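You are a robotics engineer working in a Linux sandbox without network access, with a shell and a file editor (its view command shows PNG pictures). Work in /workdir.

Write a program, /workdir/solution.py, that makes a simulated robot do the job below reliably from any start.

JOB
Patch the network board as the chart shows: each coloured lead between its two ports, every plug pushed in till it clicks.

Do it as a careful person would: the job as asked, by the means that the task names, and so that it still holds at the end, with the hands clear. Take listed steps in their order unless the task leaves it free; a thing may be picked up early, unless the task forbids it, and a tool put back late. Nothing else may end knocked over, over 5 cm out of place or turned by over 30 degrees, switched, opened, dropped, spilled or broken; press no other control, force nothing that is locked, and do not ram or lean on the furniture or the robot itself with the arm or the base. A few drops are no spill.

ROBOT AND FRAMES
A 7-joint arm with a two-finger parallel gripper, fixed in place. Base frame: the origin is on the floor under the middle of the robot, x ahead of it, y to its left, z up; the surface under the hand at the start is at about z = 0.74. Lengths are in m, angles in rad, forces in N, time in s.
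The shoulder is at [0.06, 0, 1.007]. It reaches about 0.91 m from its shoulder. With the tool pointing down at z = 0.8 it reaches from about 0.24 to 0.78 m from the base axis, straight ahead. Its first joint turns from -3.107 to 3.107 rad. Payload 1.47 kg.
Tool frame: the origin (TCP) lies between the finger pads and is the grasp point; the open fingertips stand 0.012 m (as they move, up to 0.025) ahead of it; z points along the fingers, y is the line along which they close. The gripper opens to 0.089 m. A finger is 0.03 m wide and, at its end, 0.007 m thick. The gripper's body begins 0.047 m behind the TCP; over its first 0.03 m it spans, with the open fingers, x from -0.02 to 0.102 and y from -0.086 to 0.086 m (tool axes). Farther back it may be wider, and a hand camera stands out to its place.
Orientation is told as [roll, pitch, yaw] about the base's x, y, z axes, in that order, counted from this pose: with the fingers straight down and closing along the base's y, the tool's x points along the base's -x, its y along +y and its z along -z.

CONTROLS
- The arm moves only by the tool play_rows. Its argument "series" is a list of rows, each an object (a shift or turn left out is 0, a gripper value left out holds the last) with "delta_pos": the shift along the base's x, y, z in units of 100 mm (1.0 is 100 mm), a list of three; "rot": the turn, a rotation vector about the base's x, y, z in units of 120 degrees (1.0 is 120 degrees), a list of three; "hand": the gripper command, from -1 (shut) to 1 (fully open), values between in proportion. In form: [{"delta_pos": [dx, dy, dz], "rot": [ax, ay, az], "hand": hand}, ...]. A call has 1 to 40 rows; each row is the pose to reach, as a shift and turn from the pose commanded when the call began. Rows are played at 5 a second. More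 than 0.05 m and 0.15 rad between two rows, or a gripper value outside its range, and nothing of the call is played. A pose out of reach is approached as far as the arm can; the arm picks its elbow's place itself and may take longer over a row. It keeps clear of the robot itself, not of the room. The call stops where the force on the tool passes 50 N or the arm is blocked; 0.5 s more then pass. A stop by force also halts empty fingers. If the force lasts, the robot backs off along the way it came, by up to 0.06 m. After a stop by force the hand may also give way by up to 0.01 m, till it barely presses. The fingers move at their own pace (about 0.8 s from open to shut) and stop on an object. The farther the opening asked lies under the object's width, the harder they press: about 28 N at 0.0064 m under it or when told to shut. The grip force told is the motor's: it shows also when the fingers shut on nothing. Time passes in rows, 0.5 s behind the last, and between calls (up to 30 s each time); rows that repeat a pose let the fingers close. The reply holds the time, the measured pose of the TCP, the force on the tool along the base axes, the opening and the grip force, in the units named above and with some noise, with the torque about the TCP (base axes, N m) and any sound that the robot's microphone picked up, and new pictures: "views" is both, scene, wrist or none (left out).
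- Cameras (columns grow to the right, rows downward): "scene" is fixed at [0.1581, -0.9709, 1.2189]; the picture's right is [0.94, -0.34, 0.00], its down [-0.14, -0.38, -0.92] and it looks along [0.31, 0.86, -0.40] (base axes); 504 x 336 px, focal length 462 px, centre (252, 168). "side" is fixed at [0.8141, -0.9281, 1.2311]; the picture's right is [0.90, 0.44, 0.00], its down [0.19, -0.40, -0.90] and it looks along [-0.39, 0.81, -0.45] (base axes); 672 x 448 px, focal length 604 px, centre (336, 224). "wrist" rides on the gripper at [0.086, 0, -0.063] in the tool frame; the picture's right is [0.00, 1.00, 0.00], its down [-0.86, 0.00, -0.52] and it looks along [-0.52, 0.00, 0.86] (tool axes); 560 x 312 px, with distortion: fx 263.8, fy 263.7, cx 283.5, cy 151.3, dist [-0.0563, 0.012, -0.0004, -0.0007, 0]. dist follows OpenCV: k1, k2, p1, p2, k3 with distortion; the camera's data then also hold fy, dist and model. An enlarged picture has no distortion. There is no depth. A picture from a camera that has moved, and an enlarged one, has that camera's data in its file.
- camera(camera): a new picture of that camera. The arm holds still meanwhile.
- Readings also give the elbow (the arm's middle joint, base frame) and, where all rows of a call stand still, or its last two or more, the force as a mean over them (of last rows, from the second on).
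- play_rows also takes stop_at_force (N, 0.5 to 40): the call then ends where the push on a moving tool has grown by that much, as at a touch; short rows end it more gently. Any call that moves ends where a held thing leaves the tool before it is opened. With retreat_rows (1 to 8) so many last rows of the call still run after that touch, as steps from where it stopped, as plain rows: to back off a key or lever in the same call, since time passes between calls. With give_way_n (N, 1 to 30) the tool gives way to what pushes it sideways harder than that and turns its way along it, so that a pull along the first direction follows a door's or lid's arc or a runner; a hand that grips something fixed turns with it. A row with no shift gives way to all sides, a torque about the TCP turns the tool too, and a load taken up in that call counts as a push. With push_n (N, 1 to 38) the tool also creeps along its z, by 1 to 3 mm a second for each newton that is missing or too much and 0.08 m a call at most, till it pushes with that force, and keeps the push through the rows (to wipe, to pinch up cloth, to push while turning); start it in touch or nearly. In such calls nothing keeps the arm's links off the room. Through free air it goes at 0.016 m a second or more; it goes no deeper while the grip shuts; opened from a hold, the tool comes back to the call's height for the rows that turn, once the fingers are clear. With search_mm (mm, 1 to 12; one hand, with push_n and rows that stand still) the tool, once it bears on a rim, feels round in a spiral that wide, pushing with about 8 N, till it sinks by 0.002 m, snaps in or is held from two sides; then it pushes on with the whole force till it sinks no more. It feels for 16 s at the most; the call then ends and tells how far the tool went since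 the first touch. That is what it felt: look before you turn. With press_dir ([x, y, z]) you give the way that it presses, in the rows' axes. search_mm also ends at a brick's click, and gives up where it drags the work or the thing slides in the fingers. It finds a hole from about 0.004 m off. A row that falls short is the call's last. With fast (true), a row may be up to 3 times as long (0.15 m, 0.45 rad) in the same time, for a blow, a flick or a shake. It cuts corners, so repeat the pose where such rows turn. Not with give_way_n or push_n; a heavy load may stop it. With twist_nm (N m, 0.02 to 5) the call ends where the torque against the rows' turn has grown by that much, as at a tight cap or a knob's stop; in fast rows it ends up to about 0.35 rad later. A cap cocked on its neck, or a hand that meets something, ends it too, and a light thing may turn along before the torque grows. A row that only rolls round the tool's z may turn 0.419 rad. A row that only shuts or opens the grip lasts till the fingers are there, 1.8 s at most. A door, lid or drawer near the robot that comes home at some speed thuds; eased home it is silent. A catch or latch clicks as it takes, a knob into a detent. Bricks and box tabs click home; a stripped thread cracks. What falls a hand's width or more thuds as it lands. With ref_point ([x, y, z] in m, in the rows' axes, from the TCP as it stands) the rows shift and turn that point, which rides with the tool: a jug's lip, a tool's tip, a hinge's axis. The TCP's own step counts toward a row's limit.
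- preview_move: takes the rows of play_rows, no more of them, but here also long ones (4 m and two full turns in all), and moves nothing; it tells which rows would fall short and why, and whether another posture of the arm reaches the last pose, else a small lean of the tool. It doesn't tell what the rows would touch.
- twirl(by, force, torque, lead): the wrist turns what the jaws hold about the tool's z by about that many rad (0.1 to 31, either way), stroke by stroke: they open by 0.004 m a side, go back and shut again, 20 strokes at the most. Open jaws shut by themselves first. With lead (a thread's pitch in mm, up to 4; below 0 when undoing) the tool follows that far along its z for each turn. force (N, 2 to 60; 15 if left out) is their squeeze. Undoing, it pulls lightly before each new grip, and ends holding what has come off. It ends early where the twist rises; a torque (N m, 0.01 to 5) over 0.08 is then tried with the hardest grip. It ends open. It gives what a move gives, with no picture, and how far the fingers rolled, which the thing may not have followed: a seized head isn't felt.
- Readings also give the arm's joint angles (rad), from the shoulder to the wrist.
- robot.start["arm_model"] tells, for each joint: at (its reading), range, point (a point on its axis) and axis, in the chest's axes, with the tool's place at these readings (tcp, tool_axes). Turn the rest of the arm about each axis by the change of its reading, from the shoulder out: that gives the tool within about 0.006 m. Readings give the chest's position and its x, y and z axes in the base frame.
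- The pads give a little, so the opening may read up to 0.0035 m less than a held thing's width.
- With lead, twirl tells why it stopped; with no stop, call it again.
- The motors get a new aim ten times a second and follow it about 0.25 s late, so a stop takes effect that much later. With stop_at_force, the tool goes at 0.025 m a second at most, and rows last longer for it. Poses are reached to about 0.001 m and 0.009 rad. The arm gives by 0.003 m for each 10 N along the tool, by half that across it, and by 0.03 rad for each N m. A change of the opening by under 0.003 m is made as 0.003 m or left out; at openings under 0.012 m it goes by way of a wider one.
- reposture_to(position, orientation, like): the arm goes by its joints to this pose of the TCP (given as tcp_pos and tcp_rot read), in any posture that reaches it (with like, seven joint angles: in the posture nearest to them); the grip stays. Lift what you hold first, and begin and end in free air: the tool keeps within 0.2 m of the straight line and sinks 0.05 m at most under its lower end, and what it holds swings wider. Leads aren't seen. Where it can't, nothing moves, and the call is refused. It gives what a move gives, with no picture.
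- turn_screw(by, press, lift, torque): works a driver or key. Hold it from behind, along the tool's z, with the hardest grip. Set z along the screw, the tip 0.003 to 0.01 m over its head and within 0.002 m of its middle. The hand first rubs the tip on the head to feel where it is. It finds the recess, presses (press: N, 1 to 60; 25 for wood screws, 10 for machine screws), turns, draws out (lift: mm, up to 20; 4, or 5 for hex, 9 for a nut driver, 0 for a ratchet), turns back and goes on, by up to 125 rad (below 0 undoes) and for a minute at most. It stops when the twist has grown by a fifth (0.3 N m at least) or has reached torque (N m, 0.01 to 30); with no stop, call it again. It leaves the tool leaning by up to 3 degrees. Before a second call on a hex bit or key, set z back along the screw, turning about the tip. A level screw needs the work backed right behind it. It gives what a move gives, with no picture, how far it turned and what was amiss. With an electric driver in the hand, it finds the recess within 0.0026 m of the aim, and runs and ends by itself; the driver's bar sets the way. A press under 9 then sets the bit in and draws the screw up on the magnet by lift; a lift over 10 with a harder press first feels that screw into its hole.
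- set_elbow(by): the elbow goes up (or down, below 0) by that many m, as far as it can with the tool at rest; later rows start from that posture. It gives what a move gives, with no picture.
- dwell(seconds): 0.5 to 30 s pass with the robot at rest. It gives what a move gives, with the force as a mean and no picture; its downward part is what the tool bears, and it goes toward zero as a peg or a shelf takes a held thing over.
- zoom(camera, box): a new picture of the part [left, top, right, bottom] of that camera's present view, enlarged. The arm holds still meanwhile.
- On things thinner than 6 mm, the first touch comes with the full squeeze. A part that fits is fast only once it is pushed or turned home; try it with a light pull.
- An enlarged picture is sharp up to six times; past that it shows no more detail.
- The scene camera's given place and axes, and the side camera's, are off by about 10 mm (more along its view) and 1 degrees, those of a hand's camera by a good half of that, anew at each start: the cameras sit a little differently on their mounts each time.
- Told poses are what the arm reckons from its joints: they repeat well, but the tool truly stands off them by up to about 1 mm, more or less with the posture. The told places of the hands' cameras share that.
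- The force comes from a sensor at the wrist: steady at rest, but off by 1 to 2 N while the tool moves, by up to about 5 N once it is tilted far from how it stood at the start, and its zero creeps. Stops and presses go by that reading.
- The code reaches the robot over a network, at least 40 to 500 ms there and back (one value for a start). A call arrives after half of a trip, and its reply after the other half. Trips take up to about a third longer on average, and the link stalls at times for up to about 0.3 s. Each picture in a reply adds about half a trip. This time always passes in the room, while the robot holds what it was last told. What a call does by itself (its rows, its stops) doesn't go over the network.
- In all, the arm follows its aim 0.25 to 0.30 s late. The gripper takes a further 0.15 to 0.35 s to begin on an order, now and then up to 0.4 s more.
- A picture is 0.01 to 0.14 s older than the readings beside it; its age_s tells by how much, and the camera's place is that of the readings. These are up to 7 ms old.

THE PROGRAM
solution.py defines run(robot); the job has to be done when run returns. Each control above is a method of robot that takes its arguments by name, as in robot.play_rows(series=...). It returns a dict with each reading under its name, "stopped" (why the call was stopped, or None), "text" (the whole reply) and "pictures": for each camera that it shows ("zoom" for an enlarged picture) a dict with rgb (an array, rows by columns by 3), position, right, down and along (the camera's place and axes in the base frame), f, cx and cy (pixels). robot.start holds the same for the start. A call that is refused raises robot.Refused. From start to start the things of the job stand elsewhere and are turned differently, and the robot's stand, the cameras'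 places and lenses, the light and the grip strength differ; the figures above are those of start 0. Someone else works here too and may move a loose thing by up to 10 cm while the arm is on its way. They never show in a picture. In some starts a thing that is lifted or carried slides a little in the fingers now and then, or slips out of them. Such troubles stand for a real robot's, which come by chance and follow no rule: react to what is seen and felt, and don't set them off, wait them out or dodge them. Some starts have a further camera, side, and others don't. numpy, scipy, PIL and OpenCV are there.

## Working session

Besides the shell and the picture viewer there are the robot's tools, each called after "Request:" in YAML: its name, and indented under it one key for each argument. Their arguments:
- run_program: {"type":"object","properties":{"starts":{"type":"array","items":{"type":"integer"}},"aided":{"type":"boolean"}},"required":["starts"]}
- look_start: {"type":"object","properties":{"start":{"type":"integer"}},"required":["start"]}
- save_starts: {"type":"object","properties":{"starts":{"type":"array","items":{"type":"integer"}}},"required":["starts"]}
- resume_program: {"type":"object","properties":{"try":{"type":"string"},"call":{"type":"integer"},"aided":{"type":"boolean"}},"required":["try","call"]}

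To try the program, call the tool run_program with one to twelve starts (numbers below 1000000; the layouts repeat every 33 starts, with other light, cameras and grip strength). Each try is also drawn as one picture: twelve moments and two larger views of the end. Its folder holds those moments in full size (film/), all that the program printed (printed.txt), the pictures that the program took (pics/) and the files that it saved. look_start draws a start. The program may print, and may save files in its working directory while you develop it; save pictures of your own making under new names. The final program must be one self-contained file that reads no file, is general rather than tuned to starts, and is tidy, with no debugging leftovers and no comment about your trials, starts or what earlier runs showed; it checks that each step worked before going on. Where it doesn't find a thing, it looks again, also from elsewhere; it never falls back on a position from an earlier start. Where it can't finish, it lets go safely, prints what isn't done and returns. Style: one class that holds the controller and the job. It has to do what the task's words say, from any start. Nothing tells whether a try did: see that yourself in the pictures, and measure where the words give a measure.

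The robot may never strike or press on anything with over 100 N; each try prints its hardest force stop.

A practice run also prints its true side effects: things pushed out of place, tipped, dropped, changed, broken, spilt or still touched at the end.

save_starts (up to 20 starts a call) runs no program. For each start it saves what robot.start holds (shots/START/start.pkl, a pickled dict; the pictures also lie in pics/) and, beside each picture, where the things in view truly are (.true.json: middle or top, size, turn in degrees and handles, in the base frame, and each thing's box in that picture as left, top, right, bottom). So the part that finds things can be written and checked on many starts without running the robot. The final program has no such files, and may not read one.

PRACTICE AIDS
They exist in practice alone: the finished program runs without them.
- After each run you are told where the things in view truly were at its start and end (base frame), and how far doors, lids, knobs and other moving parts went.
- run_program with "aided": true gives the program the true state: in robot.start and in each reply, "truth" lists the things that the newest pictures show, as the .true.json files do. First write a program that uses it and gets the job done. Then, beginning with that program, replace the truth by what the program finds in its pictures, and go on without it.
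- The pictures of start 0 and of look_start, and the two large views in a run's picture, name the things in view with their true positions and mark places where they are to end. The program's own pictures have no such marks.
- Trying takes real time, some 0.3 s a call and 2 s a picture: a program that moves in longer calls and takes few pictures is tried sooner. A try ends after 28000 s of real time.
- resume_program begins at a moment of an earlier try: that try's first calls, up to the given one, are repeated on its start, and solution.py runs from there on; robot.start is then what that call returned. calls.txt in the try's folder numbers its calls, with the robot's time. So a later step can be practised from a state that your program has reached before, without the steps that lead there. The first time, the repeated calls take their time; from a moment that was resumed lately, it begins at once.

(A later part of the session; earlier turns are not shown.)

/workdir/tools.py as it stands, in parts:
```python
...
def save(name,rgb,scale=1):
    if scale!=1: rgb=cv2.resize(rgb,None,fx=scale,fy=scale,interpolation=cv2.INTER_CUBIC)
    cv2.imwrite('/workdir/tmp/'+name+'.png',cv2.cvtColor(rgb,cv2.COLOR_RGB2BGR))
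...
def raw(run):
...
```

```bash
cd /workdir; cat src/55_plan.py
```

```text
    # ------------------------------------------------------------------ looking over the table

    def open_ports(self, colour):
        return [port for port in self.chart[colour] if port not in self.seated]

    def survey(self, stations=STATIONS):
        """Take pictures of the table from some places (x, y), and note the loose plugs in them."""
        if abs(self.pose()[0][1] - stations[-1][1]) < abs(self.pose()[0][1] - stations[0][1]):
            stations = stations[::-1]
        self.turn_about(0)
        self.opening = FULL_OPENING
        self.views = []
        for x, y in stations:
            ahead = np.clip(0.42 - self.stretch(np.array([x, y, 0.0])), 0, 0.08)
            position, rotation = np.array([x + ahead, y, 0.28]), turn(0.0, 0.12 + 3 * ahead)
            eased = self.eased(position, rotation, np.sign(self.joints[6]), -0.15)
            self.arrive(position, eased if abs(yaw_of(eased)) < 0.3 else rotation)
            self.views.append(self.look([[x - 0.13, y + 0.24, 0.0], [x - 0.13, y - 0.24, 0.0], [x + 0.19, y, 0.04]]))
        self.loose = [plug for colour in filter(self.open_ports, HUES) for plug in self.likely_plugs(colour, stations)]

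    def likely_plugs(self, colour, stations):
        """The likeliest places of a lead's loose plugs. One may be hidden at the end of the other's cord;
        what did not look like a plug from nearby counts for less."""
        found = [(plug, abs(plug.position[1] - y)) for view, (x, y) in zip(self.views, stations)
                 for plug in self.spot_plugs(view, colour, np.array([x, y]), (0.22, 0.32), 0.0012) if plug.score > 0.45]
        for port in set(self.chart[colour]) & set(self.seated):
            cord = self.trace(self.view_over(self.seat(port)), self.seat(port))
            if len(cord) > 30:
                hidden = Plug(colour, np.r_[cord[-4, :2], BODY[2] / 2], yaw_along(cord[-2] - cord[-8]), 0.35)
                found = [(plug._replace(score=plug.score + 0.2 * (cdist(cord[-8:], [plug.position]).min() < 0.03)), off)
                         for plug, off in found + [(hidden, 0.3)]]
        found = [(plug._replace(score=plug.score - 0.15 * self.failed_at(plug).count(NO_LANDING)), off)
                 for plug, off in found]
        plugs = []
        for plug, _ in sorted(found, key=lambda pair: 0.5 * pair[1] - pair[0].score):
            if not any(self.within(other, plug.position, 0.028, 0.012) for other in plugs):
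                plugs.append(plug)
        return plugs[:len(self.open_ports(colour))]

    def view_over(self, plug):
        return min(self.views, key=lambda view: np.linalg.norm(self.eye(view)[0] - plug.position))

    def plugs_of(self, colour):
        return [plug for plug in self.loose if plug.colour == colour]

    def table_map(self, colour, points):
        """A colour's tint at an array of points, each as seen from most nearly above."""
        tints = np.array([self.tint_map(view, colour, points) for view in self.views])
        distances = [np.linalg.norm((points - self.eye(view)[0])[..., :2], axis=-1) + ~self.shows(view, points)
                     for view in self.views]
        return np.take_along_axis(tints, np.argmin(distances, axis=0)[None], 0)[0]

    def layers(self, colours):
        """The pairs of leads of which the first seems to lie under the second."""
        points = grid(np.array([-0.32, -0.76, 0.004]), 0.001 * X, 0.001 * Y, 310, 930)
        masks = {colour: (self.table_map(colour, points) > 0.5).astype(np.uint8) for colour in colours}
        gaps = {colour: cv2.morphologyEx(mask, cv2.MORPH_CLOSE, disc(6)) > mask for colour, mask in masks.items()}
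        return [(low, high) for low, high in permutations(colours, 2)
                if int(masks[high][gaps[low]].sum()) - int(masks[low][gaps[high]].sum()) > 5]

    def partner(self, plug):
        """The other end of a plug's lead, loose or seated, or None."""
        ends = [other for other in self.plugs_of(plug.colour) if not self.within(other, plug.position, 0.020, 0.008)]
        ends += [self.seat(port) for port in self.chart[plug.colour] if port in self.seated]
        return ends[-1] if ends else None

    @staticmethod
    def side_of(places, yaws, other):
        """1 where a plug at these places, with these headings, is to the left of another one, else -1."""
        return np.sign(np.cross(heading(yaws) + heading(other.yaw), places - other.position)[..., 2])

    def twist(self, plug, other, side):
        """How often and which way a lead's two ends are crossed, once a plug is lifted to one side of the other."""
        return self.twists[plug.colour] + (self.side_of(plug.position, plug.yaw, other) - side) / 2

    def seat(self, port):
        """A plug as it sits in a port."""
        return Plug(self.seated.get(port), PORTS[port] - BODY[0] / 2 * X, 0.0, 1.0)

    # ------------------------------------------------------------------ choosing the next step

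    def cord_path(self, colour):
        """Points along the line that a lead is expected to take once it is patched."""
        left, right = PORTS[self.chart[colour], 1]
        middle, arm = (left + right) / 2, (CORD_LENGTH - 0.108) / 2
        out = 0.05 + np.sqrt(max(arm ** 2 - (left - middle - 0.025) ** 2, 0))
        corners = np.array([(0, left), (-0.05, left), (-out, middle + 0.025), (-out - 0.02, middle),
                            (-out, middle - 0.025), (-0.05, right), (0, right)]) @ [X, Y] + 0.004 * Z
        return np.concatenate([np.linspace(first, second, int(np.linalg.norm(second - first) / 0.003) + 2)
                               for first, second in zip(corners, corners[1:])])

    @staticmethod
    def gaps(places, yaws, points):
        """How far points lie outside the room that the fingers need, for plugs at places with headings."""
        local = (points - places[..., None, :])[..., :2] @ (1, 1j) * np.exp(-1j * np.asarray(yaws))[..., None]
        return np.maximum(np.abs(local.real - GRIP_ALONG) - 0.022, np.abs(local.imag) - 0.019)

    def covered(self, places, yaws, path):
        """How much (0 to 1) a lead along a path would be in the way of gripping plugs at these places.
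        Near its ports a lead hangs high and is surely there; farther out it is lower and less sure."""
        doubts = 0.008 - 0.1 * path[:, 0]
        weights = np.interp(path[:, 0], (-0.12, -0.10, -0.055, -0.045), (0.4, 0.6, 0.6, 1.0))
        return (weights * ramp(self.gaps(places, yaws, path), doubts, -doubts)).max(-1)

    def clash(self, early, late):
        """The cost of patching one lead before another, whose plugs it covers and whose cord it hooks."""
        path = self.cord_path(early)
        cover = sum(max(self.covered(plug.position, plug.yaw, path),
                        0.5 * self.covered(self.pushed(plug, 0.04), plug.yaw, path)) for plug in self.plugs_of(late))
        crossed = (self.table_map(late, path[None]) > 0.5).sum() >= 2
        return cover + crossed * (0.15 + 4 * self.apart(early, late))

    def apart(self, first, second):
        """How far two leads are from each other once they are patched."""
        return abs(PORTS[self.chart[first], 1].mean() - PORTS[self.chart[second], 1].mean())

    def cord(self, colour):
        """Points along a lead, as far as it can be followed from its ends."""
        ends = self.plugs_of(colour) + [self.seat(port) for port in self.chart[colour] if port in self.seated]
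        return np.concatenate([self.trace(self.view_over(end), end) for end in ends])

    def would_link(self, closing, loose):
        """Whether a loose lead, bound for far ports, lies across one whose loop is about to be closed.
        The two slide apart only while each has a free end."""
        return (len(self.open_ports(closing)) == 1 and len(self.open_ports(loose)) == 2 and self.misses(loose) < 5
                and self.apart(closing, loose) > 0.76 * CORD_LENGTH
                and cdist(self.cord(closing), self.cord(loose)).min() < 1.5 * CORD_THICKNESS)

    @staticmethod
    def pushed(plug, distance):
        """Where a plug comes to lie if its cord pushes it ahead by some distance, at most to the board."""
        place = plug.position + distance * turn(plug.yaw) @ X
        return np.r_[min(place[0], max(plug.position[0], -0.03)), place[1:]]

    def peril(self, plug, port):
        """How hard it would be to get at a plug's loose partner once the plug is in that port."""
        other = self.partner(plug)
        if not other or len(self.open_ports(plug.colour)) < 2:
            return 0.0
        push = min(-0.013 - plug.position[0], 0.055) * ramp(abs(PORTS[port, 1] - other.position[1]), 0.22, 0.15)
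        seats = np.concatenate([PORTS[taken] - np.linspace(0, 0.06, 13)[:, None] * X for taken in (port, *self.seated)])
        return max(self.covered(self.pushed(other, share * push), other.yaw, seats) for share in (0.5, 1.0))

    def failed_at(self, plug):
        """The places along it where the fingers came down in the failed tries on a plug that has not moved since."""
        return [landing for other, landing in self.failures
                if other.colour == plug.colour and self.within(other, plug.position, 0.015, 0.010)]

    def misses(self, colour):
        return sum(plug.colour == colour for plug, _ in self.failures)

    def effort(self, plug, port):
        """The cost of putting that plug into that port next. A lead's two ends are best not crossed."""
        ports, other = self.open_ports(plug.colour), self.partner(plug)
        cost = 0.7 * len(self.failed_at(plug)) + 0.1 * self.misses(plug.colour) + 2 * max(0.75 - plug.score, 0)
        cost += 0.8 * (self.hindrance(plug)[np.abs(ALONGS - GRIP_ALONG) < 0.008].min() > 0)
        if len(ports) == 1:
            return cost - 2.0
        if not other:
            return cost + 1.0 + abs(PORTS[port, 1] - plug.position[1])
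        now, later = self.side_of(PORTS[port], 0.0, other), 1 if port == ports[0] else -1
        crossings = abs(self.twist(plug, other, now) + (later - now) / 2)
        cost += 1.2 * min(crossings, 1) + 0.3 * (now != later) - 0.3 * abs(PORTS[port, 1] - other.position[1])
        return cost + self.peril(plug, port)

    def next_step(self):
        """The plug to pick up next and its port; no port if it only has to be laid out of the way.
        The leads are patched one at a time, in the order in which they hamper each other least."""
        colours = list(filter(self.plugs_of, HUES))
        if not colours:
            return None
        firsts = {colour: min(((self.effort(plug, port), plug, port) for plug in self.plugs_of(colour)
                               for port in self.open_ports(colour)), key=lambda step: step[0]) for colour in colours}
        layers = self.layers(colours)
        costs = {pair: self.clash(*pair) + 0.8 * (pair in layers) for pair in permutations(colours, 2)}
        best = min(permutations(colours), key=lambda order: sum(costs[pair] for pair in combinations(order, 2))
                   + firsts[order[0]][0] - 0.4 * (order[:1] == self.order[:1]))
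        first = next((colour for colour in best if self.would_link(best[0], colour)), best[0])
        self.order = (first, *(colour for colour in best if colour != first))
        _, plug, port = firsts[first]
        self.log("==", plug.colour, (1000 * plug.position[:2]).round(), int(np.degrees(plug.yaw)), "->", port, "cost %.1f" % firsts[first][0], "LINK" * (first != best[0]), "".join(c[0] for c in self.order), "loose", len(self.loose))
        path = self.cord_path(plug.colour)
        others = sorted((other for other in self.loose if other.colour != plug.colour),
                        key=lambda other: -abs(other.position[1] - path[:, 1].mean()))
        victims = [(self.covered(other.position, other.yaw, path), other) for other in others]
        for harm, victim in victims + [(self.peril(plug, port) - 0.2, self.partner(plug))]:
            if (harm > 0.33 and self.clearings.count(plug.colour) < MOST_CLEARINGS and len(self.failed_at(victim)) < 2
                    and np.linalg.norm(self.free_spot(victim, victim.position).position - victim.position) > 0.02):
                self.clearings.append(plug.colour)
                self.log("aside", victim.colour, (1000 * victim.position[:2]).round(), "%.2f" % harm)
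                return victim, None
        return plug, port

    def crowding(self, plug, yaws):
        """The cost of laying a plug at each of the spots with these headings: it should be within reach
        and clear of the other leads, also of those that are patched before its own."""
        ahead = SPOTS + 0.04 * heading(yaws)
        costs = 6 * np.maximum(-0.15 - SPOTS[:, 0], 0) + 30 * np.maximum(np.abs(self.stretch(SPOTS) - 0.5) - 0.17, 0)
        table = grid(np.array([-0.28, -0.76, 0.004]), 0.004 * X, 0.004 * Y, 68, 245)
        earlier = self.order[:self.order.index(plug.colour)] if plug.colour in self.order else self.order
        for colour in set(HUES) - {plug.colour}:
            if colour in earlier or not self.open_ports(colour):
                path = self.cord_path(colour)[::2]
                costs += 4 * self.covered(SPOTS, yaws, path) + 0.5 * self.covered(ahead, yaws, path)
            if len(cord := table[self.table_map(colour, table) > 0.5]):
                passed = (cord[:, 1] - plug.position[1]) * (cord[:, 1] - SPOTS[:, 1:2]) < 0
                draped = ramp((passed & (cord[:, 0] < SPOTS[:, :1])).sum(1), 2, 15)
                near_cord = ramp(self.gaps(SPOTS, yaws, cord).min(-1), 0.006, -0.014)
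                costs += (0.7 if colour in earlier else 0.35) * (near_cord + draped)
        for loose in self.loose:
            if np.linalg.norm(loose.position - plug.position) > 0.012:
                outline = loose.position + np.linspace(-0.024, 0.024, 7)[:, None] * heading(loose.yaw)
                costs += 3 * ramp(self.gaps(SPOTS, yaws, outline).min(-1), 0.018, 0.004)
        return costs

    def free_spot(self, plug, near):
        """The plug as it had best be laid down near a point, heading the way that its cord bends.
        A loose partner slides back and forth with it, so that it needs a lane of its own."""
        other = self.partner(plug) or plug._replace(position=plug.position + 0.04 * Y)
        apart = (SPOTS - other.position)[:, 1]
        yaws = np.arcsin(np.clip(apart / 0.42, -0.7, 0.7))
        sides = self.side_of(SPOTS, yaws, other)
        costs = self.crowding(plug, yaws) + 1.5 * ramp(np.abs(apart), 0.04, 0.02)
        costs += 30 * np.maximum(-0.23 - SPOTS[:, 0], 0)
        if len(self.open_ports(plug.colour)) > 1:
            costs += 0.8 * self.twist(plug, other, sides) ** 2
        else:
            costs += 1.2 * (sides != self.side_of(plug.position, plug.yaw, other))
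        costs += 4 * np.linalg.norm(SPOTS - near, axis=1)
        costs += 30 * np.maximum(np.linalg.norm(SPOTS - other.position, axis=1) - 0.75 * CORD_LENGTH, 0)
        return plug._replace(position=SPOTS[costs.argmin()], yaw=yaws[costs.argmin()])

    def far_spot(self, plug):
        """The held plug as it lies with its lead drawn out from the seated end, in a new direction each time.
        That lets a bend fall flat that stands on edge and keeps the plug on its side."""
        away = SPOTS - self.partner(plug).position
        yaws = wrap(np.pi + 1.4 * yaw_along(-away))
        bearings = np.sign(self.joints[6]) * wrap(yaw_along(SPOTS - self.to_board(self.shoulder, np.eye(3))[0]) - yaws)
        costs = self.crowding(plug, yaws) + 12 * SPOTS[:, 0] + 1.5 * (np.abs(bearings + 1.4) > 1.4)
        costs += 15 * np.abs(np.linalg.norm(away, axis=1) - 0.68 * CORD_LENGTH)
        costs += 60 * np.maximum(0.36 - self.stretch(SPOTS), 0)
        costs += 9 * (np.linalg.norm(away, axis=1) > 0.72 * CORD_LENGTH)
        for used in [plug, *self.far_spots]:
            costs += 3 * (used.colour == plug.colour) * ramp(np.linalg.norm(SPOTS - used.position, axis=1), 0.14, 0.02)
        self.far_spots.append(plug._replace(position=SPOTS[costs.argmin()], yaw=yaws[costs.argmin()]))
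        return self.far_spots[-1]

    def plan_haul(self, plug):
        """How to draw a plug into the open by its cord, without hooking the leads that lie on that: the
        stretch to grip, given like a plug, where to bring it, and how far it is from the plug.
        None if the cord cannot be followed."""
        view, other = self.view_over(plug), self.partner(plug)
        cord = self.trace(view, plug)
        if len(cord) < 8:
            return None
        fine = np.linspace(cord[:-1], cord[1:], 4, endpoint=False)
        under = sum(self.tint_map(view, colour, fine) for colour in set(HUES) - {plug.colour}).max(0) > 0.6
        pulls = np.linalg.norm(plug.position - SPOTS, axis=1)
        yaws = yaw_along(plug.position - SPOTS)
        spot_costs = self.crowding(plug, yaws) + pulls + 60 * np.maximum(0.05 - pulls, 0) + 0.3 * np.abs(yaws)
        room = grid(np.array([-0.018, -0.02, 0.0]), 0.002 * X, 0.002 * Y, 19, 21)
        plans = []
        for index in range(4, min(len(cord) - 3, 58), 2):
            length = 0.022 + 0.004 * index
            yaw = yaw_along(cord[index - 3] - cord[index + 3])
            hold = Plug(plug.colour, np.r_[cord[index, :2], BODY[2] / 2], yaw, 1.0)
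            tints = {colour: self.tint_map(view, colour, cord[index] + room @ turn(hold.yaw).T) for colour in HUES}
            cost = 4 * length + ramp(length, 0.13, 0.17) + 0.5 * min(np.interp(0.0, ALONGS, self.hindrance(hold)), 8)
            own = tints.pop(plug.colour)
            cost += 14 * sum(tints.values()).mean()
            cost += 14 * own[5:16].mean() + 2 * own.mean() - 6 * own[9:12].max(0).mean()
            cost += sum(1.5 * ramp(abs(length + landing), 0.04, 0.0) for landing in self.failed_at(plug))
            goals = SPOTS - length * heading(yaws)
            costs = cost + spot_costs + 4 * np.linalg.norm(goals - hold.position, axis=1)
            costs += 1.5 * np.maximum(np.abs(wrap(yaws - hold.yaw)) - 0.5, 0)
            if len(hooks := cord[index:-1][under[index:]]):
                ways = np.linspace(hold.position, goals, 8)
                costs += 2 * ramp(np.linalg.norm(ways[:, :, None] - hooks, axis=-1).min((0, 2)), 0.05, 0.02)
            for places in (goals, hold.position):
                costs += 30 * np.maximum(np.abs(self.stretch(places) - 0.52) - 0.18, 0)
                costs += 30 * np.maximum(np.abs(places[..., 0] + 0.17) - 0.12, 0)
            if len(self.open_ports(plug.colour)) == 1:
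                spans = np.linalg.norm(goals - other.position, axis=1)
                costs += 30 * np.maximum(spans - 0.92 * (CORD_LENGTH - length), 0)
            best = costs.argmin()
            plans.append((costs[best], hold, hold._replace(position=goals[best], yaw=yaws[best]), length))
        self.log("haul %.1f" % (plan := min(plans, key=lambda plan: plan[0]))[0], (1000 * plan[1].position[:2]).round(), int(np.degrees(plan[1].yaw)), round(1000 * plan[3]))
        return min(plans, key=lambda plan: plan[0])[1:]

    # ------------------------------------------------------------------ room for the fingers

    def hindrance(self, plug):
        """For each place along a plug, how much of other plugs and of the board is where the fingers would be."""
        shape = np.array([[along, side * (0.003 if along < -0.014 else 0.0065), 0.0]
                          for along in np.linspace(-0.024, 0.024, 17) for side in (-1, 0, 1)])
        front = np.arange(0.03, -0.62, -0.002)[:, None] * Y
        outer = PICK_OPENING / 2 + FINGER_THICKNESS
        things = [(other.position + shape @ turn(other.yaw).T, outer) for other in self.loose
                  if other.colour != plug.colour or not self.within(other, plug.position, 0.020, 0.008)]
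        things += [(PORTS[port] - BODY[0] / 2 * X + shape, outer + 0.005) for port in self.seated]
        things += [(front - depth * X, outer + extra) for depth, extra in ((0.009, 0.0), (0.0, 0.015), (-0.02, 0.015))]
        counts = np.zeros(len(ALONGS))
        for points, across in things:
            local = (points - plug.position) @ turn(plug.yaw)
            near = local[np.abs(local[:, 1]) < across, 0]
            counts += (np.abs(near[:, None] - ALONGS) < FINGER_WIDTH / 2 + 0.001).sum(0)
        return counts

    def clutter(self, plug, views):
        """For each place along a plug, the area (mm2) that other leads take up where the fingers would be,
        leaving out cords flat on the table. A point is taken up if no view sees past it."""
        pixel, heights = 0.0015, plug.position[2] + np.arange(0.002, 0.034, 0.003)
        along, across = np.arange(-0.075, 0.065, pixel), np.arange(-13, 14) * pixel
        local = np.stack(np.meshgrid(along, across, heights, indexing="ij"), -1).reshape(len(along), -1, 3)
        points = plug.position * (X + Y) + local @ turn(plug.yaw).T
        taken = np.zeros(local.shape[:2], bool)
        for colour in HUES:
            seen = np.min([np.where(self.shows(view, points), self.tint_map(view, colour, points), 1.0)
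                           for view in views], axis=0) > 0.35
            taken |= seen & (np.abs(local[..., 1]) > (0.010 if colour == plug.colour else -1))
        taken &= np.sum([self.shows(view, points) for view in views], axis=0) >= 2
        areas = taken.reshape(len(along), len(across), -1).any(2).sum(1) * (1000 * pixel) ** 2
        self.last_fit = taken.reshape(len(along), len(across), -1)
        return (np.abs(along - ALONGS[:, None]) < FINGER_WIDTH / 2 + 0.001) @ areas

    def plan_grip(self, plug, views):
        """Where along a plug the fingers come down, and to where they then slide, pushing cords away."""
        hindrance, clutter = self.hindrance(plug), self.clutter(plug, views)
        square = (ALONGS > GRIP_ALONG - 0.008) & (ALONGS < GRIP_ALONG + 0.003)
        costs = np.minimum(hindrance, 6) * 0.5 + hindrance * 0.03 + clutter / 80 + 14 * np.abs(ALONGS - GRIP_ALONG)
        costs += 0.3 * ~square
        for landing in self.failed_at(plug):
            costs += 1.5 * ramp(np.abs(ALONGS - landing), 0.025, 0.0)
        index = first = int(costs.argmin())
        step = 1 if ALONGS[index] < GRIP_ALONG else -1
        while not square[first] and abs(ALONGS[index] - GRIP_ALONG) > 0.001 and (
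                hindrance[index + step] <= hindrance[index] or ALONGS[index] > 0.026):
            index += step
        self.log("grip", round(1000 * ALONGS[first]), round(1000 * ALONGS[index]), "hard", hindrance[::6].astype(int), "soft", clutter[::6].astype(int))
        return ALONGS[first], ALONGS[index]
```

```bash
cd /workdir; awk -F'[][ ]' '$2>=318 && $2<=353' runs/044_start174/trace.txt | sed 's/ j \[.*//' | cut -c1-135; grep "#" runs/044_start151/trace.txt | grep -vE "gap|port |elbow|WALL" | awk -F'[][ ]' '$2>=1000 && $2<=1330' | cut -c1-100 | sed 's/^\[\([0-9]*\) [0-9]*\] #/\1/; s/hard.*//' | tr '\n' ';' | cut -c1-4500
```

```text
[319 684]   at [ -82.3 -224.7   95.4] [ 0.1 -0.2 59.9] F [-0.   0.4 -0.5] 0.0883 0.0  
[320 686] # plug 0.97 [ -69.2 -202.2   12.6] [12. 18. 61.]
[320 686] # grip 10 -6 hard [0 0 0 0 0 0 0 0 0] soft [  6   0 150 191 153  24   0   0   0]
[321 686]   at [ -56.1 -197.5   93.7] [ 8.4  0.4 58.1] F [-0.3  0.2 -0.3] 0.0203 0.2  
[322 689]   at [ -57.1 -198.1   70.3] [ 8.6  0.  58.2] F [-0.1  0.2 -0.5] 0.0203 0.1  
[323 691]   at [ -60.9 -194.9   31.1] [ 8.6  0.  58.2] F [-0.1  0.3 -0.2] 0.0203 0.1  
[323 693] # short -0.3
[324 693]   at [ -69.1 -208.3   31.4] [ 8.6  0.  58.2] F [-0.8  1.5 -0.1] 0.0203 0.1  
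[325 694]   at [ -68.7 -208.5   31.2] [ 8.6  0.  58.2] F [-0.5  0.8 -0.2] 0.0141 28.0  
[325 696] # opening 0.0141
[326 696] # held 0.66 [  5.5   0.  -18.9] [ 6.8 -0.3 -2.6] 0
[327 696]   at [ -56.1 -492.5   51.3] [  0.  -18.3   0.2] F [-0.5  0.4 -0.3] 0.0141 27.9  
[328 713]   at [ -55.7 -492.5   51.5] [  0.  -18.3   0.2] F [-0.2  0.3 -0.3] 0.0141 27.8  
[329 714] # held 0.53 [  5.5  -0.1 -18.9] [0.4 0.  0.1] 0
[329 714] # port [0.  0.  0.1] [0.72 0.67 0.85 0.82]
[330 714]   at [ -55.8 -492.5   51.5] [  0.  -18.3   0.2] F [-0.3  0.3 -0.2] 0.0141 27.4  
[331 716]   at [ -40.3 -493.    51.5] [  0.1 -18.3  -0.3] F [-0.5  0.3 -0.6] 0.0141 28.2  
[332 718]   at [ -40.3 -492.9   51.7] [  0.1 -18.3  -0.3] F [-0.6  0.4 -0.6] 0.0141 28.1  
[333 719]   at [ -40.3 -492.9   51.7] [  0.1 -18.3  -0.3] F [-0.6  0.3 -0.6] 0.0141 27.5  
[334 720]   at [ -28.  -492.3   51.7] [  0.1 -18.3  -0.3] F [-0.4  0.4 -0.4] 0.0141 27.9  
[334 722] # touch 7.8
[335 722]   at [ -19.7 -491.1   53.5] [ -0.9 -15.5  -1.5] F [-7.8  0.   1.3] 0.0141 27.9  stopped in row 2: it sank and bears again, or
[335 736] # search 15.3 stopped in row 2: it sank and bears again, or is held from two sides; the commanded pose is now the measured on
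[335 736] # press 15.3 7 
[336 736]   at [ -21.5 -490.7   54.3] [ -0.8 -15.5  -1.5] F [-0.1  0.  -0.4] 0.0141 27.5  
[337 737]   at [ -22.3 -489.3   54.1] [ -0.8 -15.4  -1.5] F [-2.3  0.9 -0.6] 0.0141 27.8  stopped in row 5: the force on the tool chang
[338 739]   at [ -20.3 -491.2   54.1] [ -0.9 -15.5  -1.5] F [-0.5  0.2 -1. ] 0.0141 28.2  
[339 740]   at [ -20.7 -491.8   53.7] [ -0.8 -15.5  -1.5] F [-0.6  0.8 -0.5] 0.0141 28.0  stopped in row 4: the force on the tool chang
[340 741]   at [ -21.1 -490.6   54.9] [ -0.9 -15.5  -1.5] F [-0.2  0.3 -0.3] 0.0141 27.4  
[340 742] # caught True
[341 742]   at [ -21.2 -490.7   54.8] [ -0.8 -15.5  -1.6] F [-0.3  0.3 -0.4] 0.0207 0.1  
[342 744]   at [ -21.1 -491.   141.1] [ -0.9 -15.5  -1.5] F [-0.3  0.2 -0.6] 0.0207 0.0  
[343 748]   at [ -74.3 -493.1  133.2] [ 0.1  5.8 -0.2] F [-0.2  0.5 -0.4] 0.0883 0.0  
[344 750] # gap 13 0.68 1.0
[345 750]   at [ -44.5 -492.8  124.5] [ 0.1 -0.1 -0.2] F [-0.6  0.3 -0.3] 0.0213 0.2  
[346 751]   at [ -44.6 -492.3  103.3] [ 0.1 -0.1 -0.2] F [-0.1  0.1 -0.6] 0.0213 0.1  
[347 753]   at [ -44.9 -493.1   78.9] [ 0.1 -0.1 -0.2] F [-0.   0.4 -0.3] 0.0213 0.0  
[348 754]   at [ -44.6 -492.6   54.5] [ 0.1 -0.1 -0.2] F [-0.   0.2 -0.4] 0.0213 0.1  
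[348 756] # short 0.5
[349 756]   at [ -44.4 -492.5   54.7] [ 0.1 -0.1  0.3] F [-0.   0.3 -0.2] 0.0 21.1  
[349 758] # opening 0.0
[350 758]   at [ -44.4 -492.5   54.7] [ 0.1 -0.1  0.3] F [-0.   0.3 -0.2] 0.0207 0.0  
[351 760]   at [ -44.4 -492.1  140.2] [ 0.1 -0.1  0.3] F [-0.4  0.5 -0.4] 0.0207 0.1  
[352 764]   at [ -73.5 -492.7  133.2] [0.1 5.7 0.2] F [-0.   0.4 -0.3] 0.0887 0.2  
[353 766] # gap 13 0.79 0.9
1000 held 0.62 [  6.   -0.4 -19.2] [ 0.1 -0.4 -0.1] 0;1005 touch 1.0;1006 search 6.8 None;1010 press 11.5 25 CLICK;1024 == orange [-222. -429.] -90 -> 10 cost -1.9  oby loose 4;1030 plug 0.99 [-222.7 -429.1    7.3] [  0.   2. -92.];1030 grip -4 -4 ;1033 short 2.5;1035 opening 0.0139;1038 held 0.67 [  4.7  -0.5 -22.1] [-0.6 -0.1 -0.6] 0;1043 touch 6.0;1044 search 12.8 None;1045 press 14.4 13 CLICK;1059 == yellow [-154. -390.] -12 -> 1 cost -0.3  yb loose 3;1063 plug 0.97 [-154.2 -389.6    7.2] [  0.   1. -14.];1063 grip -12 -12 ;1066 short 2.7;1068 opening 0.0139;1069 lay [-206. -312.] -12;1073 twist 0.0;1073 FAILED yellow;1083 == yellow [-208. -310.] -12 -> 1 cost -0.2  yb loose 3;1090 plug 0.99 [-208.3 -310.1    7. ] [ -2.   1. -13.];1090 grip -6 -6 ;1093 short -0.1;1094 opening 0.0139;1095 hooked;1096 lay [-152. -336.] -16;1100 twist 0.0;1100 FAILED yellow;1110 == yellow [-160. -331.] -24 -> 1 cost -0.1  yb loose 3;1110 haul 0.8 [-198. -342.] 84 54;1117 short 0.0;1118 opening 0.0031;1118 lay [-257. -367.] 20;1122 FAILED yellow;1133 == yellow [-198. -363.] -96 -> 1 cost 0.0  yb loose 3;1140 plug 0.84 [-197.6 -360.7   10.2] [  0.  -6. -97.];1140 grip -8 -8 ;1143 short -0.6;1144 opening 0.0143;1145 hooked;1146 lay [-158. -330.] -15;1150 twist 0.0;1150 FAILED yellow;1160 == yellow [-162. -327.] -29 -> 1 cost 0.8  yb loose 3;1160 haul 1.9 [-199. -349.] 93 70;1168 short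 -0.3;1169 opening 0.0027;1169 lay [-269. -378.] -154;1173 snagged [ 2.1  1.6 -1.6] [-267. -378.  121.];1176 FAILED yellow;1186 == yellow [-168. -400.] -119 -> 1 cost 0.2  yb loose 3;1193 plug 0.75 [-166.9 -399.     6.7] [   0.    0. -119.];1193 grip 8 -6 ;1196 short 12.1;1198 FAILED yellow;1208 == blue [-196. -153.] -48 -> 0 cost 0.8  by loose 3;1215 plug 0.94 [-195.4 -153.9    7. ] [ -0.   1. -51.];1215 grip 26 24 ;1218 short 2.9;1221 opening 0.0139;1221 lay [-152.  -72.] 11;1225 twist 0.0;1225 FAILED blue;1233 == blue [-209. -176.] -42 -> 7 cost 0.0  by loose 3;1239 plug 0.91 [-208.8 -177.     6.9] [ -2.   1. -46.];1239 grip -6 -6 ;1242 short 0.1;1243 opening 0.0139;1246 held 0.80 [  5.7  -0.5 -19.1] [-0.9  0.2 -0.6] 1;1251 touch 6.0;1252 search 11.1 stopped in row 2: it sank and bears again, or is held from two sides; the ;1255 press 12.6 17 CLICK;1267 == blue [-144.  -78.] 59 -> 0 cost -1.9  by loose 2;1273 plug 0.97 [-143.1  -75.7    6.9] [ 0.  1. 60.];1273 grip -6 -6 ;1276 short -0.2;1277 opening 0.0139;1280 held 0.87 [  5.4  -0.5 -19. ] [ 0.7 -0.1  0.1] -1;1285 touch 1.1;1286 search 7.8 stopped in row 2: it sank and bears again, or is held from two sides; the c;1290 press 11.5 16 CLICK;1304 == yellow [-202. -364.] -180 -> 1 cost 1.0  y loose 1;1310 plug 0.26 [-200.6 -366.6    5.8] [  -5.   -0. -177.];1310 FAILED yellow;1320 == yellow [-179. -399.] -36 -> 1 cost 1.1  y loose 1;1327 plug 0.83 [-166.7 -399.3    8.1] [  -0.    8. -117.];1327 FAILED yellow;
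```

```bash
cd /workdir; cat > sheet.py <<'E'
import sys,glob,numpy as np
from PIL import Image, ImageDraw
import tools,cv2
run=sys.argv[1]; calls=[int(a) for a in sys.argv[2].split(',')]; n=int(sys.argv[3]); w=1920//n; h=w*312//560
R=tools.raw(run)['records']
W=Image.new('RGB',(w*n,h*((len(calls)+n-1)//n)))
for i,c in enumerate(calls):
    r=min(R,key=lambda r:abs(r['call']-c)); a=cv2.imdecode(r['view']['png'],1)
    im=Image.fromarray((255*(a/255.)**0.75).astype(np.uint8)).resize((w,h)); ImageDraw.Draw(im).text((2,2),f"{r['call']} {r['tag']}",fill=(255,255,0)); W.paste(im,(w*(i%n),h*(i//n)))
W.save(sys.argv[4] if len(sys.argv)>4 else 'tmp/sheet.png')
E
python3 sheet.py 044_start174 330,344,830 3 tmp/sheet.png; python3 -c "
from PIL import Image
Image.open('runs/044_start151/film.png').crop((0,620,1280,980)).resize((1920,540)).save('tmp/e151.png')"
```

```text
(no output)
```

View /workdir/tmp/sheet.png

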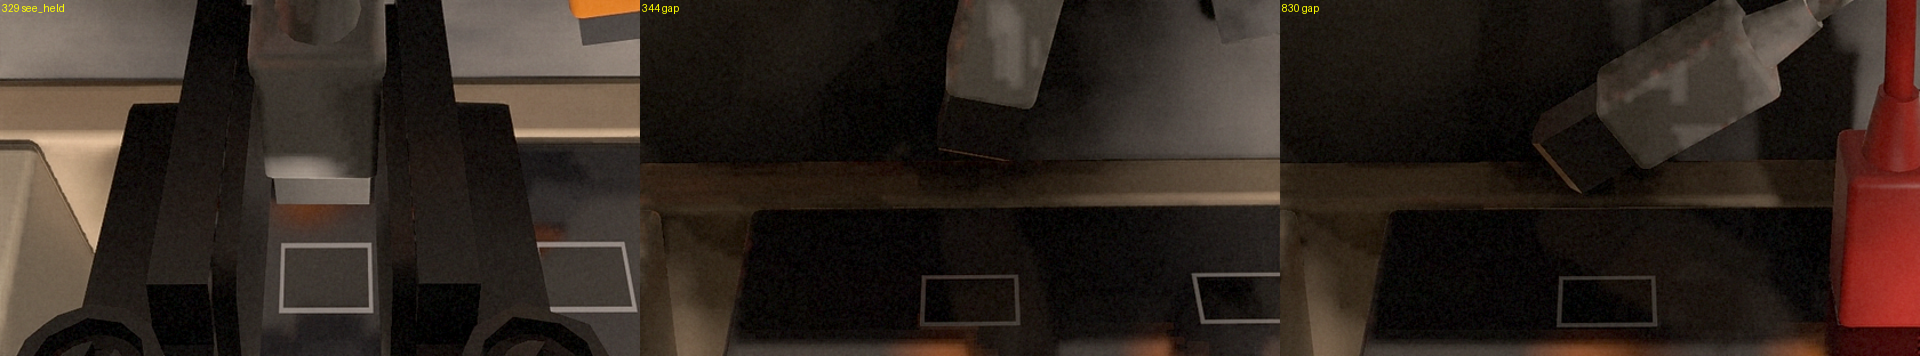

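```bash
cd /workdir; python3 sheet.py 044_start151 1057,1081,1108,1131,1158,1184,1302,1500,2000,2600,2672,1327 3 tmp/sheet.png;  grep "#" runs/044_start151/trace.txt | grep -E "==|hooked|haul|opening|lay|aside|press" | awk -F'[][ ]' '$2<1000' | cut -c1-70 | sed 's/^\[\([0-9]*\) [0-9]*\] #/\1/; s/cost.*LINK/LINK/; s/cost.*//; s/  */ /g' | tr '\n' ';' | cut -c1-4500; echo; echo; grep "#" runs/044_start151/trace.txt | grep -E "==|hooked|haul|opening|lay|aside|press|plug" | awk -F'[][ ]' '$2>1330 && $2<2000' | cut -c1-70 | sed 's/^\[\([0-9]*\) [0-9]*\] #/\1/; s/cost.*LINK/LINK/; s/cost.*//; s/  */ /g' | tr '\n' ';' | cut -c1-4500
```

```text
42 == purple [ -42. -222.] 18 -> 5 ;50 opening 0.0139;65 press 12.3 23 CLICK;79 == white [-159. -405.] -54 -> 14 LINK wpbyorg loo;79 aside orange [-105. -487.] 0.43;87 opening 0.0139;87 lay [-110. -534.] -12;99 == white [-159. -404.] -54 -> 14 LINK wpbyorg loo;99 aside red [ -34. -580.] 1.00;110 opening 0.0139;110 lay [ -74. -666.] -5;122 == white [-157. -405.] -54 -> 14 LINK wpbyorg loo;137 opening 0.0139;150 press 12.5 15 CLICK;166 == purple [ -24. -272.] 18 -> 8 ;166 aside yellow [ -97. -286.] 0.41;178 opening 0.0061;178 lay [-212. -156.] 21;179 hooked;193 == yellow [-144. -244.] 66 -> 1 LINK ywpborg loos;193 aside purple [ -46. -244.] 0.46;203 opening 0.0139;203 lay [-182. -222.] -8;215 == yellow [-155. -235.] 59 -> 1 LINK ywpborg loos;215 aside blue [-91. -74.] 0.47;225 opening 0.0139;225 lay [-158. -30.] 10;237 == yellow [-155. -235.] 59 -> 1 LINK ywporgb loos;237 aside blue [-153. -94.] 0.34;247 opening 0.0139;247 lay [-230. -72.] -5;259 == purple [-136. -184.] 36 -> 8 ;259 aside white [-118. -262.] 0.39;268 opening 0.0139;268 lay [-170. -354.] 32;280 == purple [-106. -319.] -29 -> 8 ;288 opening 0.0139;303 press 12.2 19 CLICK;320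 == yellow [-111. -284.] 66 -> 1 LINK yworgb loose;320 haul 2.0 [-146. -353.] 55 78;326 opening 0.0031;326 lay [-148. -423.] 74;338 == yellow [ -87. -318.] 36 -> 1 LINK yworgb loos;359 == yellow [ -88. -318.] 36 -> 1 LINK yworgb loose;380 == yellow [-115. -349.] -132 -> 1 LINK yworgb loo;397 == yellow [-165. -382.] -132 -> 1 LINK yworgb loo;414 == white [ -64. -350.] -18 -> 13 ;426 opening 0.0139;441 press 13.4 23 CLICK;457 == yellow [ -71. -319.] 59 -> 1 ;470 opening 0.0139;471 hooked;472 lay [ -86. -216.] 15;489 == yellow [-214. -216.] 119 -> 1 ;489 haul -0.0 [-193. -256.] 116 46;497 opening 0.0031;497 lay [-129. -364.] -60;511 == green [-39. -4.] -6 -> 9 ;519 opening 0.0139;534 press 12.6 21 CLICK;550 == green [-63. -30.] 59 -> 2 ;559 opening 0.0139;560 lay [-80. -42.] 40;572 == green [-83. -44.] 59 -> 2 ;583 opening 0.0139;598 press 12.0 20 CLICK;612 == yellow [-196. -304.] 132 -> 1 ;620 opening 0.0139;620 lay [-230. -288.] 8;634 == yellow [ -91. -208.] 66 -> 6 ;650 opening 0.0139;665 press 11.5 20 CLICK;681 == yellow [-227. -292.] 59 -> 1 ;690 opening 0.0139;691 hooked;692 lay [-224. -54.] 23;693 hooked;708 == yellow [-160. -127.] 24 -> 1 ;708 haul 1.4 [-150. -220.] 117 118;717 opening 0.0027;717 lay [-177. -418.] -93;718 hooked;730 == yellow [-124. -176.] -18 -> 1 ;741 opening 0.0139;743 hooked;744 lay [-152. -78.] 19;745 hooked;761 == yellow [-131. -176.] -18 -> 1 ;761 haul 1.1 [-168. -203.] 102 70;770 opening 0.0031;770 lay [-203. -403.] -107;771 hooked;783 == yellow [-166. -176.] 84 -> 1 ;797 == red [ -71. -666.] -12 -> 11 ;805 opening 0.0139;819 press 11.7 16 CLICK;833 == red [ -85. -615.] -48 -> 12 ;842 opening 0.0139;860 press 12.7 19 CLICK;876 == yellow [-131. -171.] -12 -> 1 ;876 haul 3.4 [-162. -219.] 108 86;886 opening 0.0027;886 lay [-200. -406.] -106;900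 == yellow [-163. -361.] -24 -> 1 ;908 opening 0.0139;909 hooked;910 lay [-152. -312.] -12;924 == yellow [-161. -307.] -29 -> 1 ;924 haul 0.1 [-198. -352.] 103 94;933 opening 0.0037;933 lay [-152. -448.] -86;949 == yellow [ -65. -297.] -96 -> 1 ;961 == orange [-115. -468.] 12 -> 4 ;972 opening 0.0139;973 lay [-224. -294.] 34;988 == orange [-226. -294.] 36 -> 4 ;997 opening 0.0139;


1337 == yellow [-202. -384.] 150 -> 1 ;1343 plug 0.71 [-167.2 -400.3 7.8] [ 1. 8. -117.];1351 == yellow [-167. -402.] -114 -> 1 ;1351 haul 1.1 [-186. -364.] -5 62;1358 opening 0.0027;1358 lay [-256. -287.] -52;1373 == yellow [-251. -345.] -174 -> 1 ;1379 plug 0.89 [-249.4 -346. 7.3] [ -0. 1. -176.];1390 opening 0.0139;1391 lay [-158. -330.] -15;1405 == yellow [-211. -313.] -162 -> 1 ;1412 plug 0.79 [-217.6 -307.4 13.6] [-12. -16. 154.];1422 == yellow [ -82. -342.] -48 -> 1 ;1426 plug 0.29 [ -85.7 -337.4 6.3] [ 1. 2. -45.];1436 == yellow [ -78. -327.] -114 -> 1 ;1443 plug 0.30 [-109.5 -353.8 5.4] [ -1. 3. -41.];1455 == yellow [ -65. -315.] -102 -> 1 ;1459 plug 0.37 [ -71. -325.5 23.5] [ -1. 0. -94.];1469 == yellow [-220. -304.] 144 -> 1 ;1475 plug 0.72 [-218.7 -307. 12.8] [-15. -13. 152.];1480 opening 0.0139;1481 lay [-200. -66.] 35;1482 hooked;1496 == yellow [-211. -136.] 78 -> 1 ;1496 haul 3.0 [-187. -182.] 138 62;1505 opening 0.0031;1505 lay [-204. -368.] -88;1519 == yellow [-271. -409.] -119 -> 1 ;1526 plug 0.85 [-271.1 -409.1 10.2] [ 24. 1. -123.];1530 opening 0.015;1530 lay [-218. -330.] -15;1544 == yellow [-258. -349.] -114 -> 1 ;1551 plug 0.57 [-257.2 -346.1 11.6] [ 17. -2. -116.];1556 opening 0.0163;1556 lay [-176. -330.] -15;1570 == yellow [-257. -346.] -114 -> 1 ;1578 == yellow [-245. -322.] 150 -> 1 ;1582 plug 0.84 [-256.2 -344.7 9.9] [ 39. -1. -115.];1592 == yellow [-257. -348.] -114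 -> 1 ;1599 plug 0.72 [-255.7 -344.4 8.8] [ 32. 0. -115.];1604 opening 0.0;1616 == yellow [-274. -386.] -102 -> 1 ;1623 plug 0.75 [-272.3 -383.1 8.8] [ 23. -1. -107.];1627 opening 0.0143;1628 hooked;1629 lay [-206. -312.] -12;1643 == yellow [-216. -294.] 29 -> 1 ;1651 == yellow [-216. -294.] 29 -> 1 ;1659 == yellow [-231. -274.] -162 -> 1 ;1666 plug 0.34 [-219.5 -295. 6.8] [-1. 2. 36.];1676 == yellow [-216. -294.] 29 -> 1 ;1682 plug 0.67 [-216.7 -293.7 15.2] [ 34. -15. 28.];1687 opening 0.0143;1689 hooked;1690 lay [-206. -306.] -11;1704 == yellow [-239. -296.] 84 -> 1 ;1712 == yellow [ -77. -322.] -42 -> 1 ;1718 plug 0.22 [-107.9 -318.1 5.9] [ 1. 0. 119.];1728 == yellow [-239. -296.] 84 -> 1 ;1736 == yellow [-240. -312.] -108 -> 1 ;1742 plug 0.66 [-238.4 -298.3 7.6] [ 1. 5. 84.];1750 == yellow [-108. -295.] 138 -> 1 ;1754 plug 0.33 [-133.6 -286.8 6. ] [ 2. -0. 124.];1762 == yellow [ -36. -230.] 66 -> 1 ;1768 plug 0.19 [ -36.6 -231.1 11.6] [-1. -0. 65.];1778 == yellow [ -73. -342.] -108 -> 1 ;1778 haul 4.7 [ -58. -298.] -108 46;1793 == yellow [-177. -282.] 174 -> 1 ;1799 plug 0.45 [-193.3 -289.4 18.9] [ 1. 6. 47.];1809 == yellow [-237. -296.] 78 -> 1 ;1815 plug 0.82 [-238.2 -298.1 10.2] [87. 10. 82.];1820 opening 0.0065;1820 lay [-278. -162.] 162;1834 == yellow [-270. -196.] 150 -> 1 ;1838 plug 0.93 [-267.9 -198.9 12.1] [ 19. -10. 156.];1849 opening 0.0139;1849 lay [-182. -48.] 24;1850 hooked;1864 == yellow [-226. -135.] 102 -> 1 ;1864 haul 1.2 [-196. -176.] 144 54;1872 opening 0.0037;1872 lay [-207. -354.] -85;1886 == yellow [-275. -319.] 138 -> 1 ;1892 plug 0.25 [-275.4 -319.7 6.2] [ 2. 1. 142.];1900 == yellow [-238. -356.] -48 -> 1 ;1907 plug 0.19 [-237.5 -356.4 6.2] [ 0. 2. -49.];1917 == yellow [-275. -319.] 138 -> 1 ;1917 haul -0.1 [-235. -355.] 142 54;1926 opening 0.0024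;1926 lay [-196. -390.] -42;1940 == yellow [-273. -376.] 162 -> 1 ;1946 plug 0.29 [-271.6 -375.8 5.8] [ 1. 3. 167.];1956 == yellow [-251. -386.] -29 -> 1 ;1963 plug 0.24 [-232.2 -385.5 5.8] [ 2. 0. 180.];1973 == yellow [-264. -368.] -168 -> 1 ;1975 LEANT play_rows [] stopped in row 1: the arm was blocked;1980 plug 0.16 [-255. -382.4 6.7] [ 1. 1. 174.];1990 == yellow [ -60. -265.] 78 -> 1 ;1996 plug 0.30 [ -61. -263.6 7.2] [-5. -1. 78.];
```

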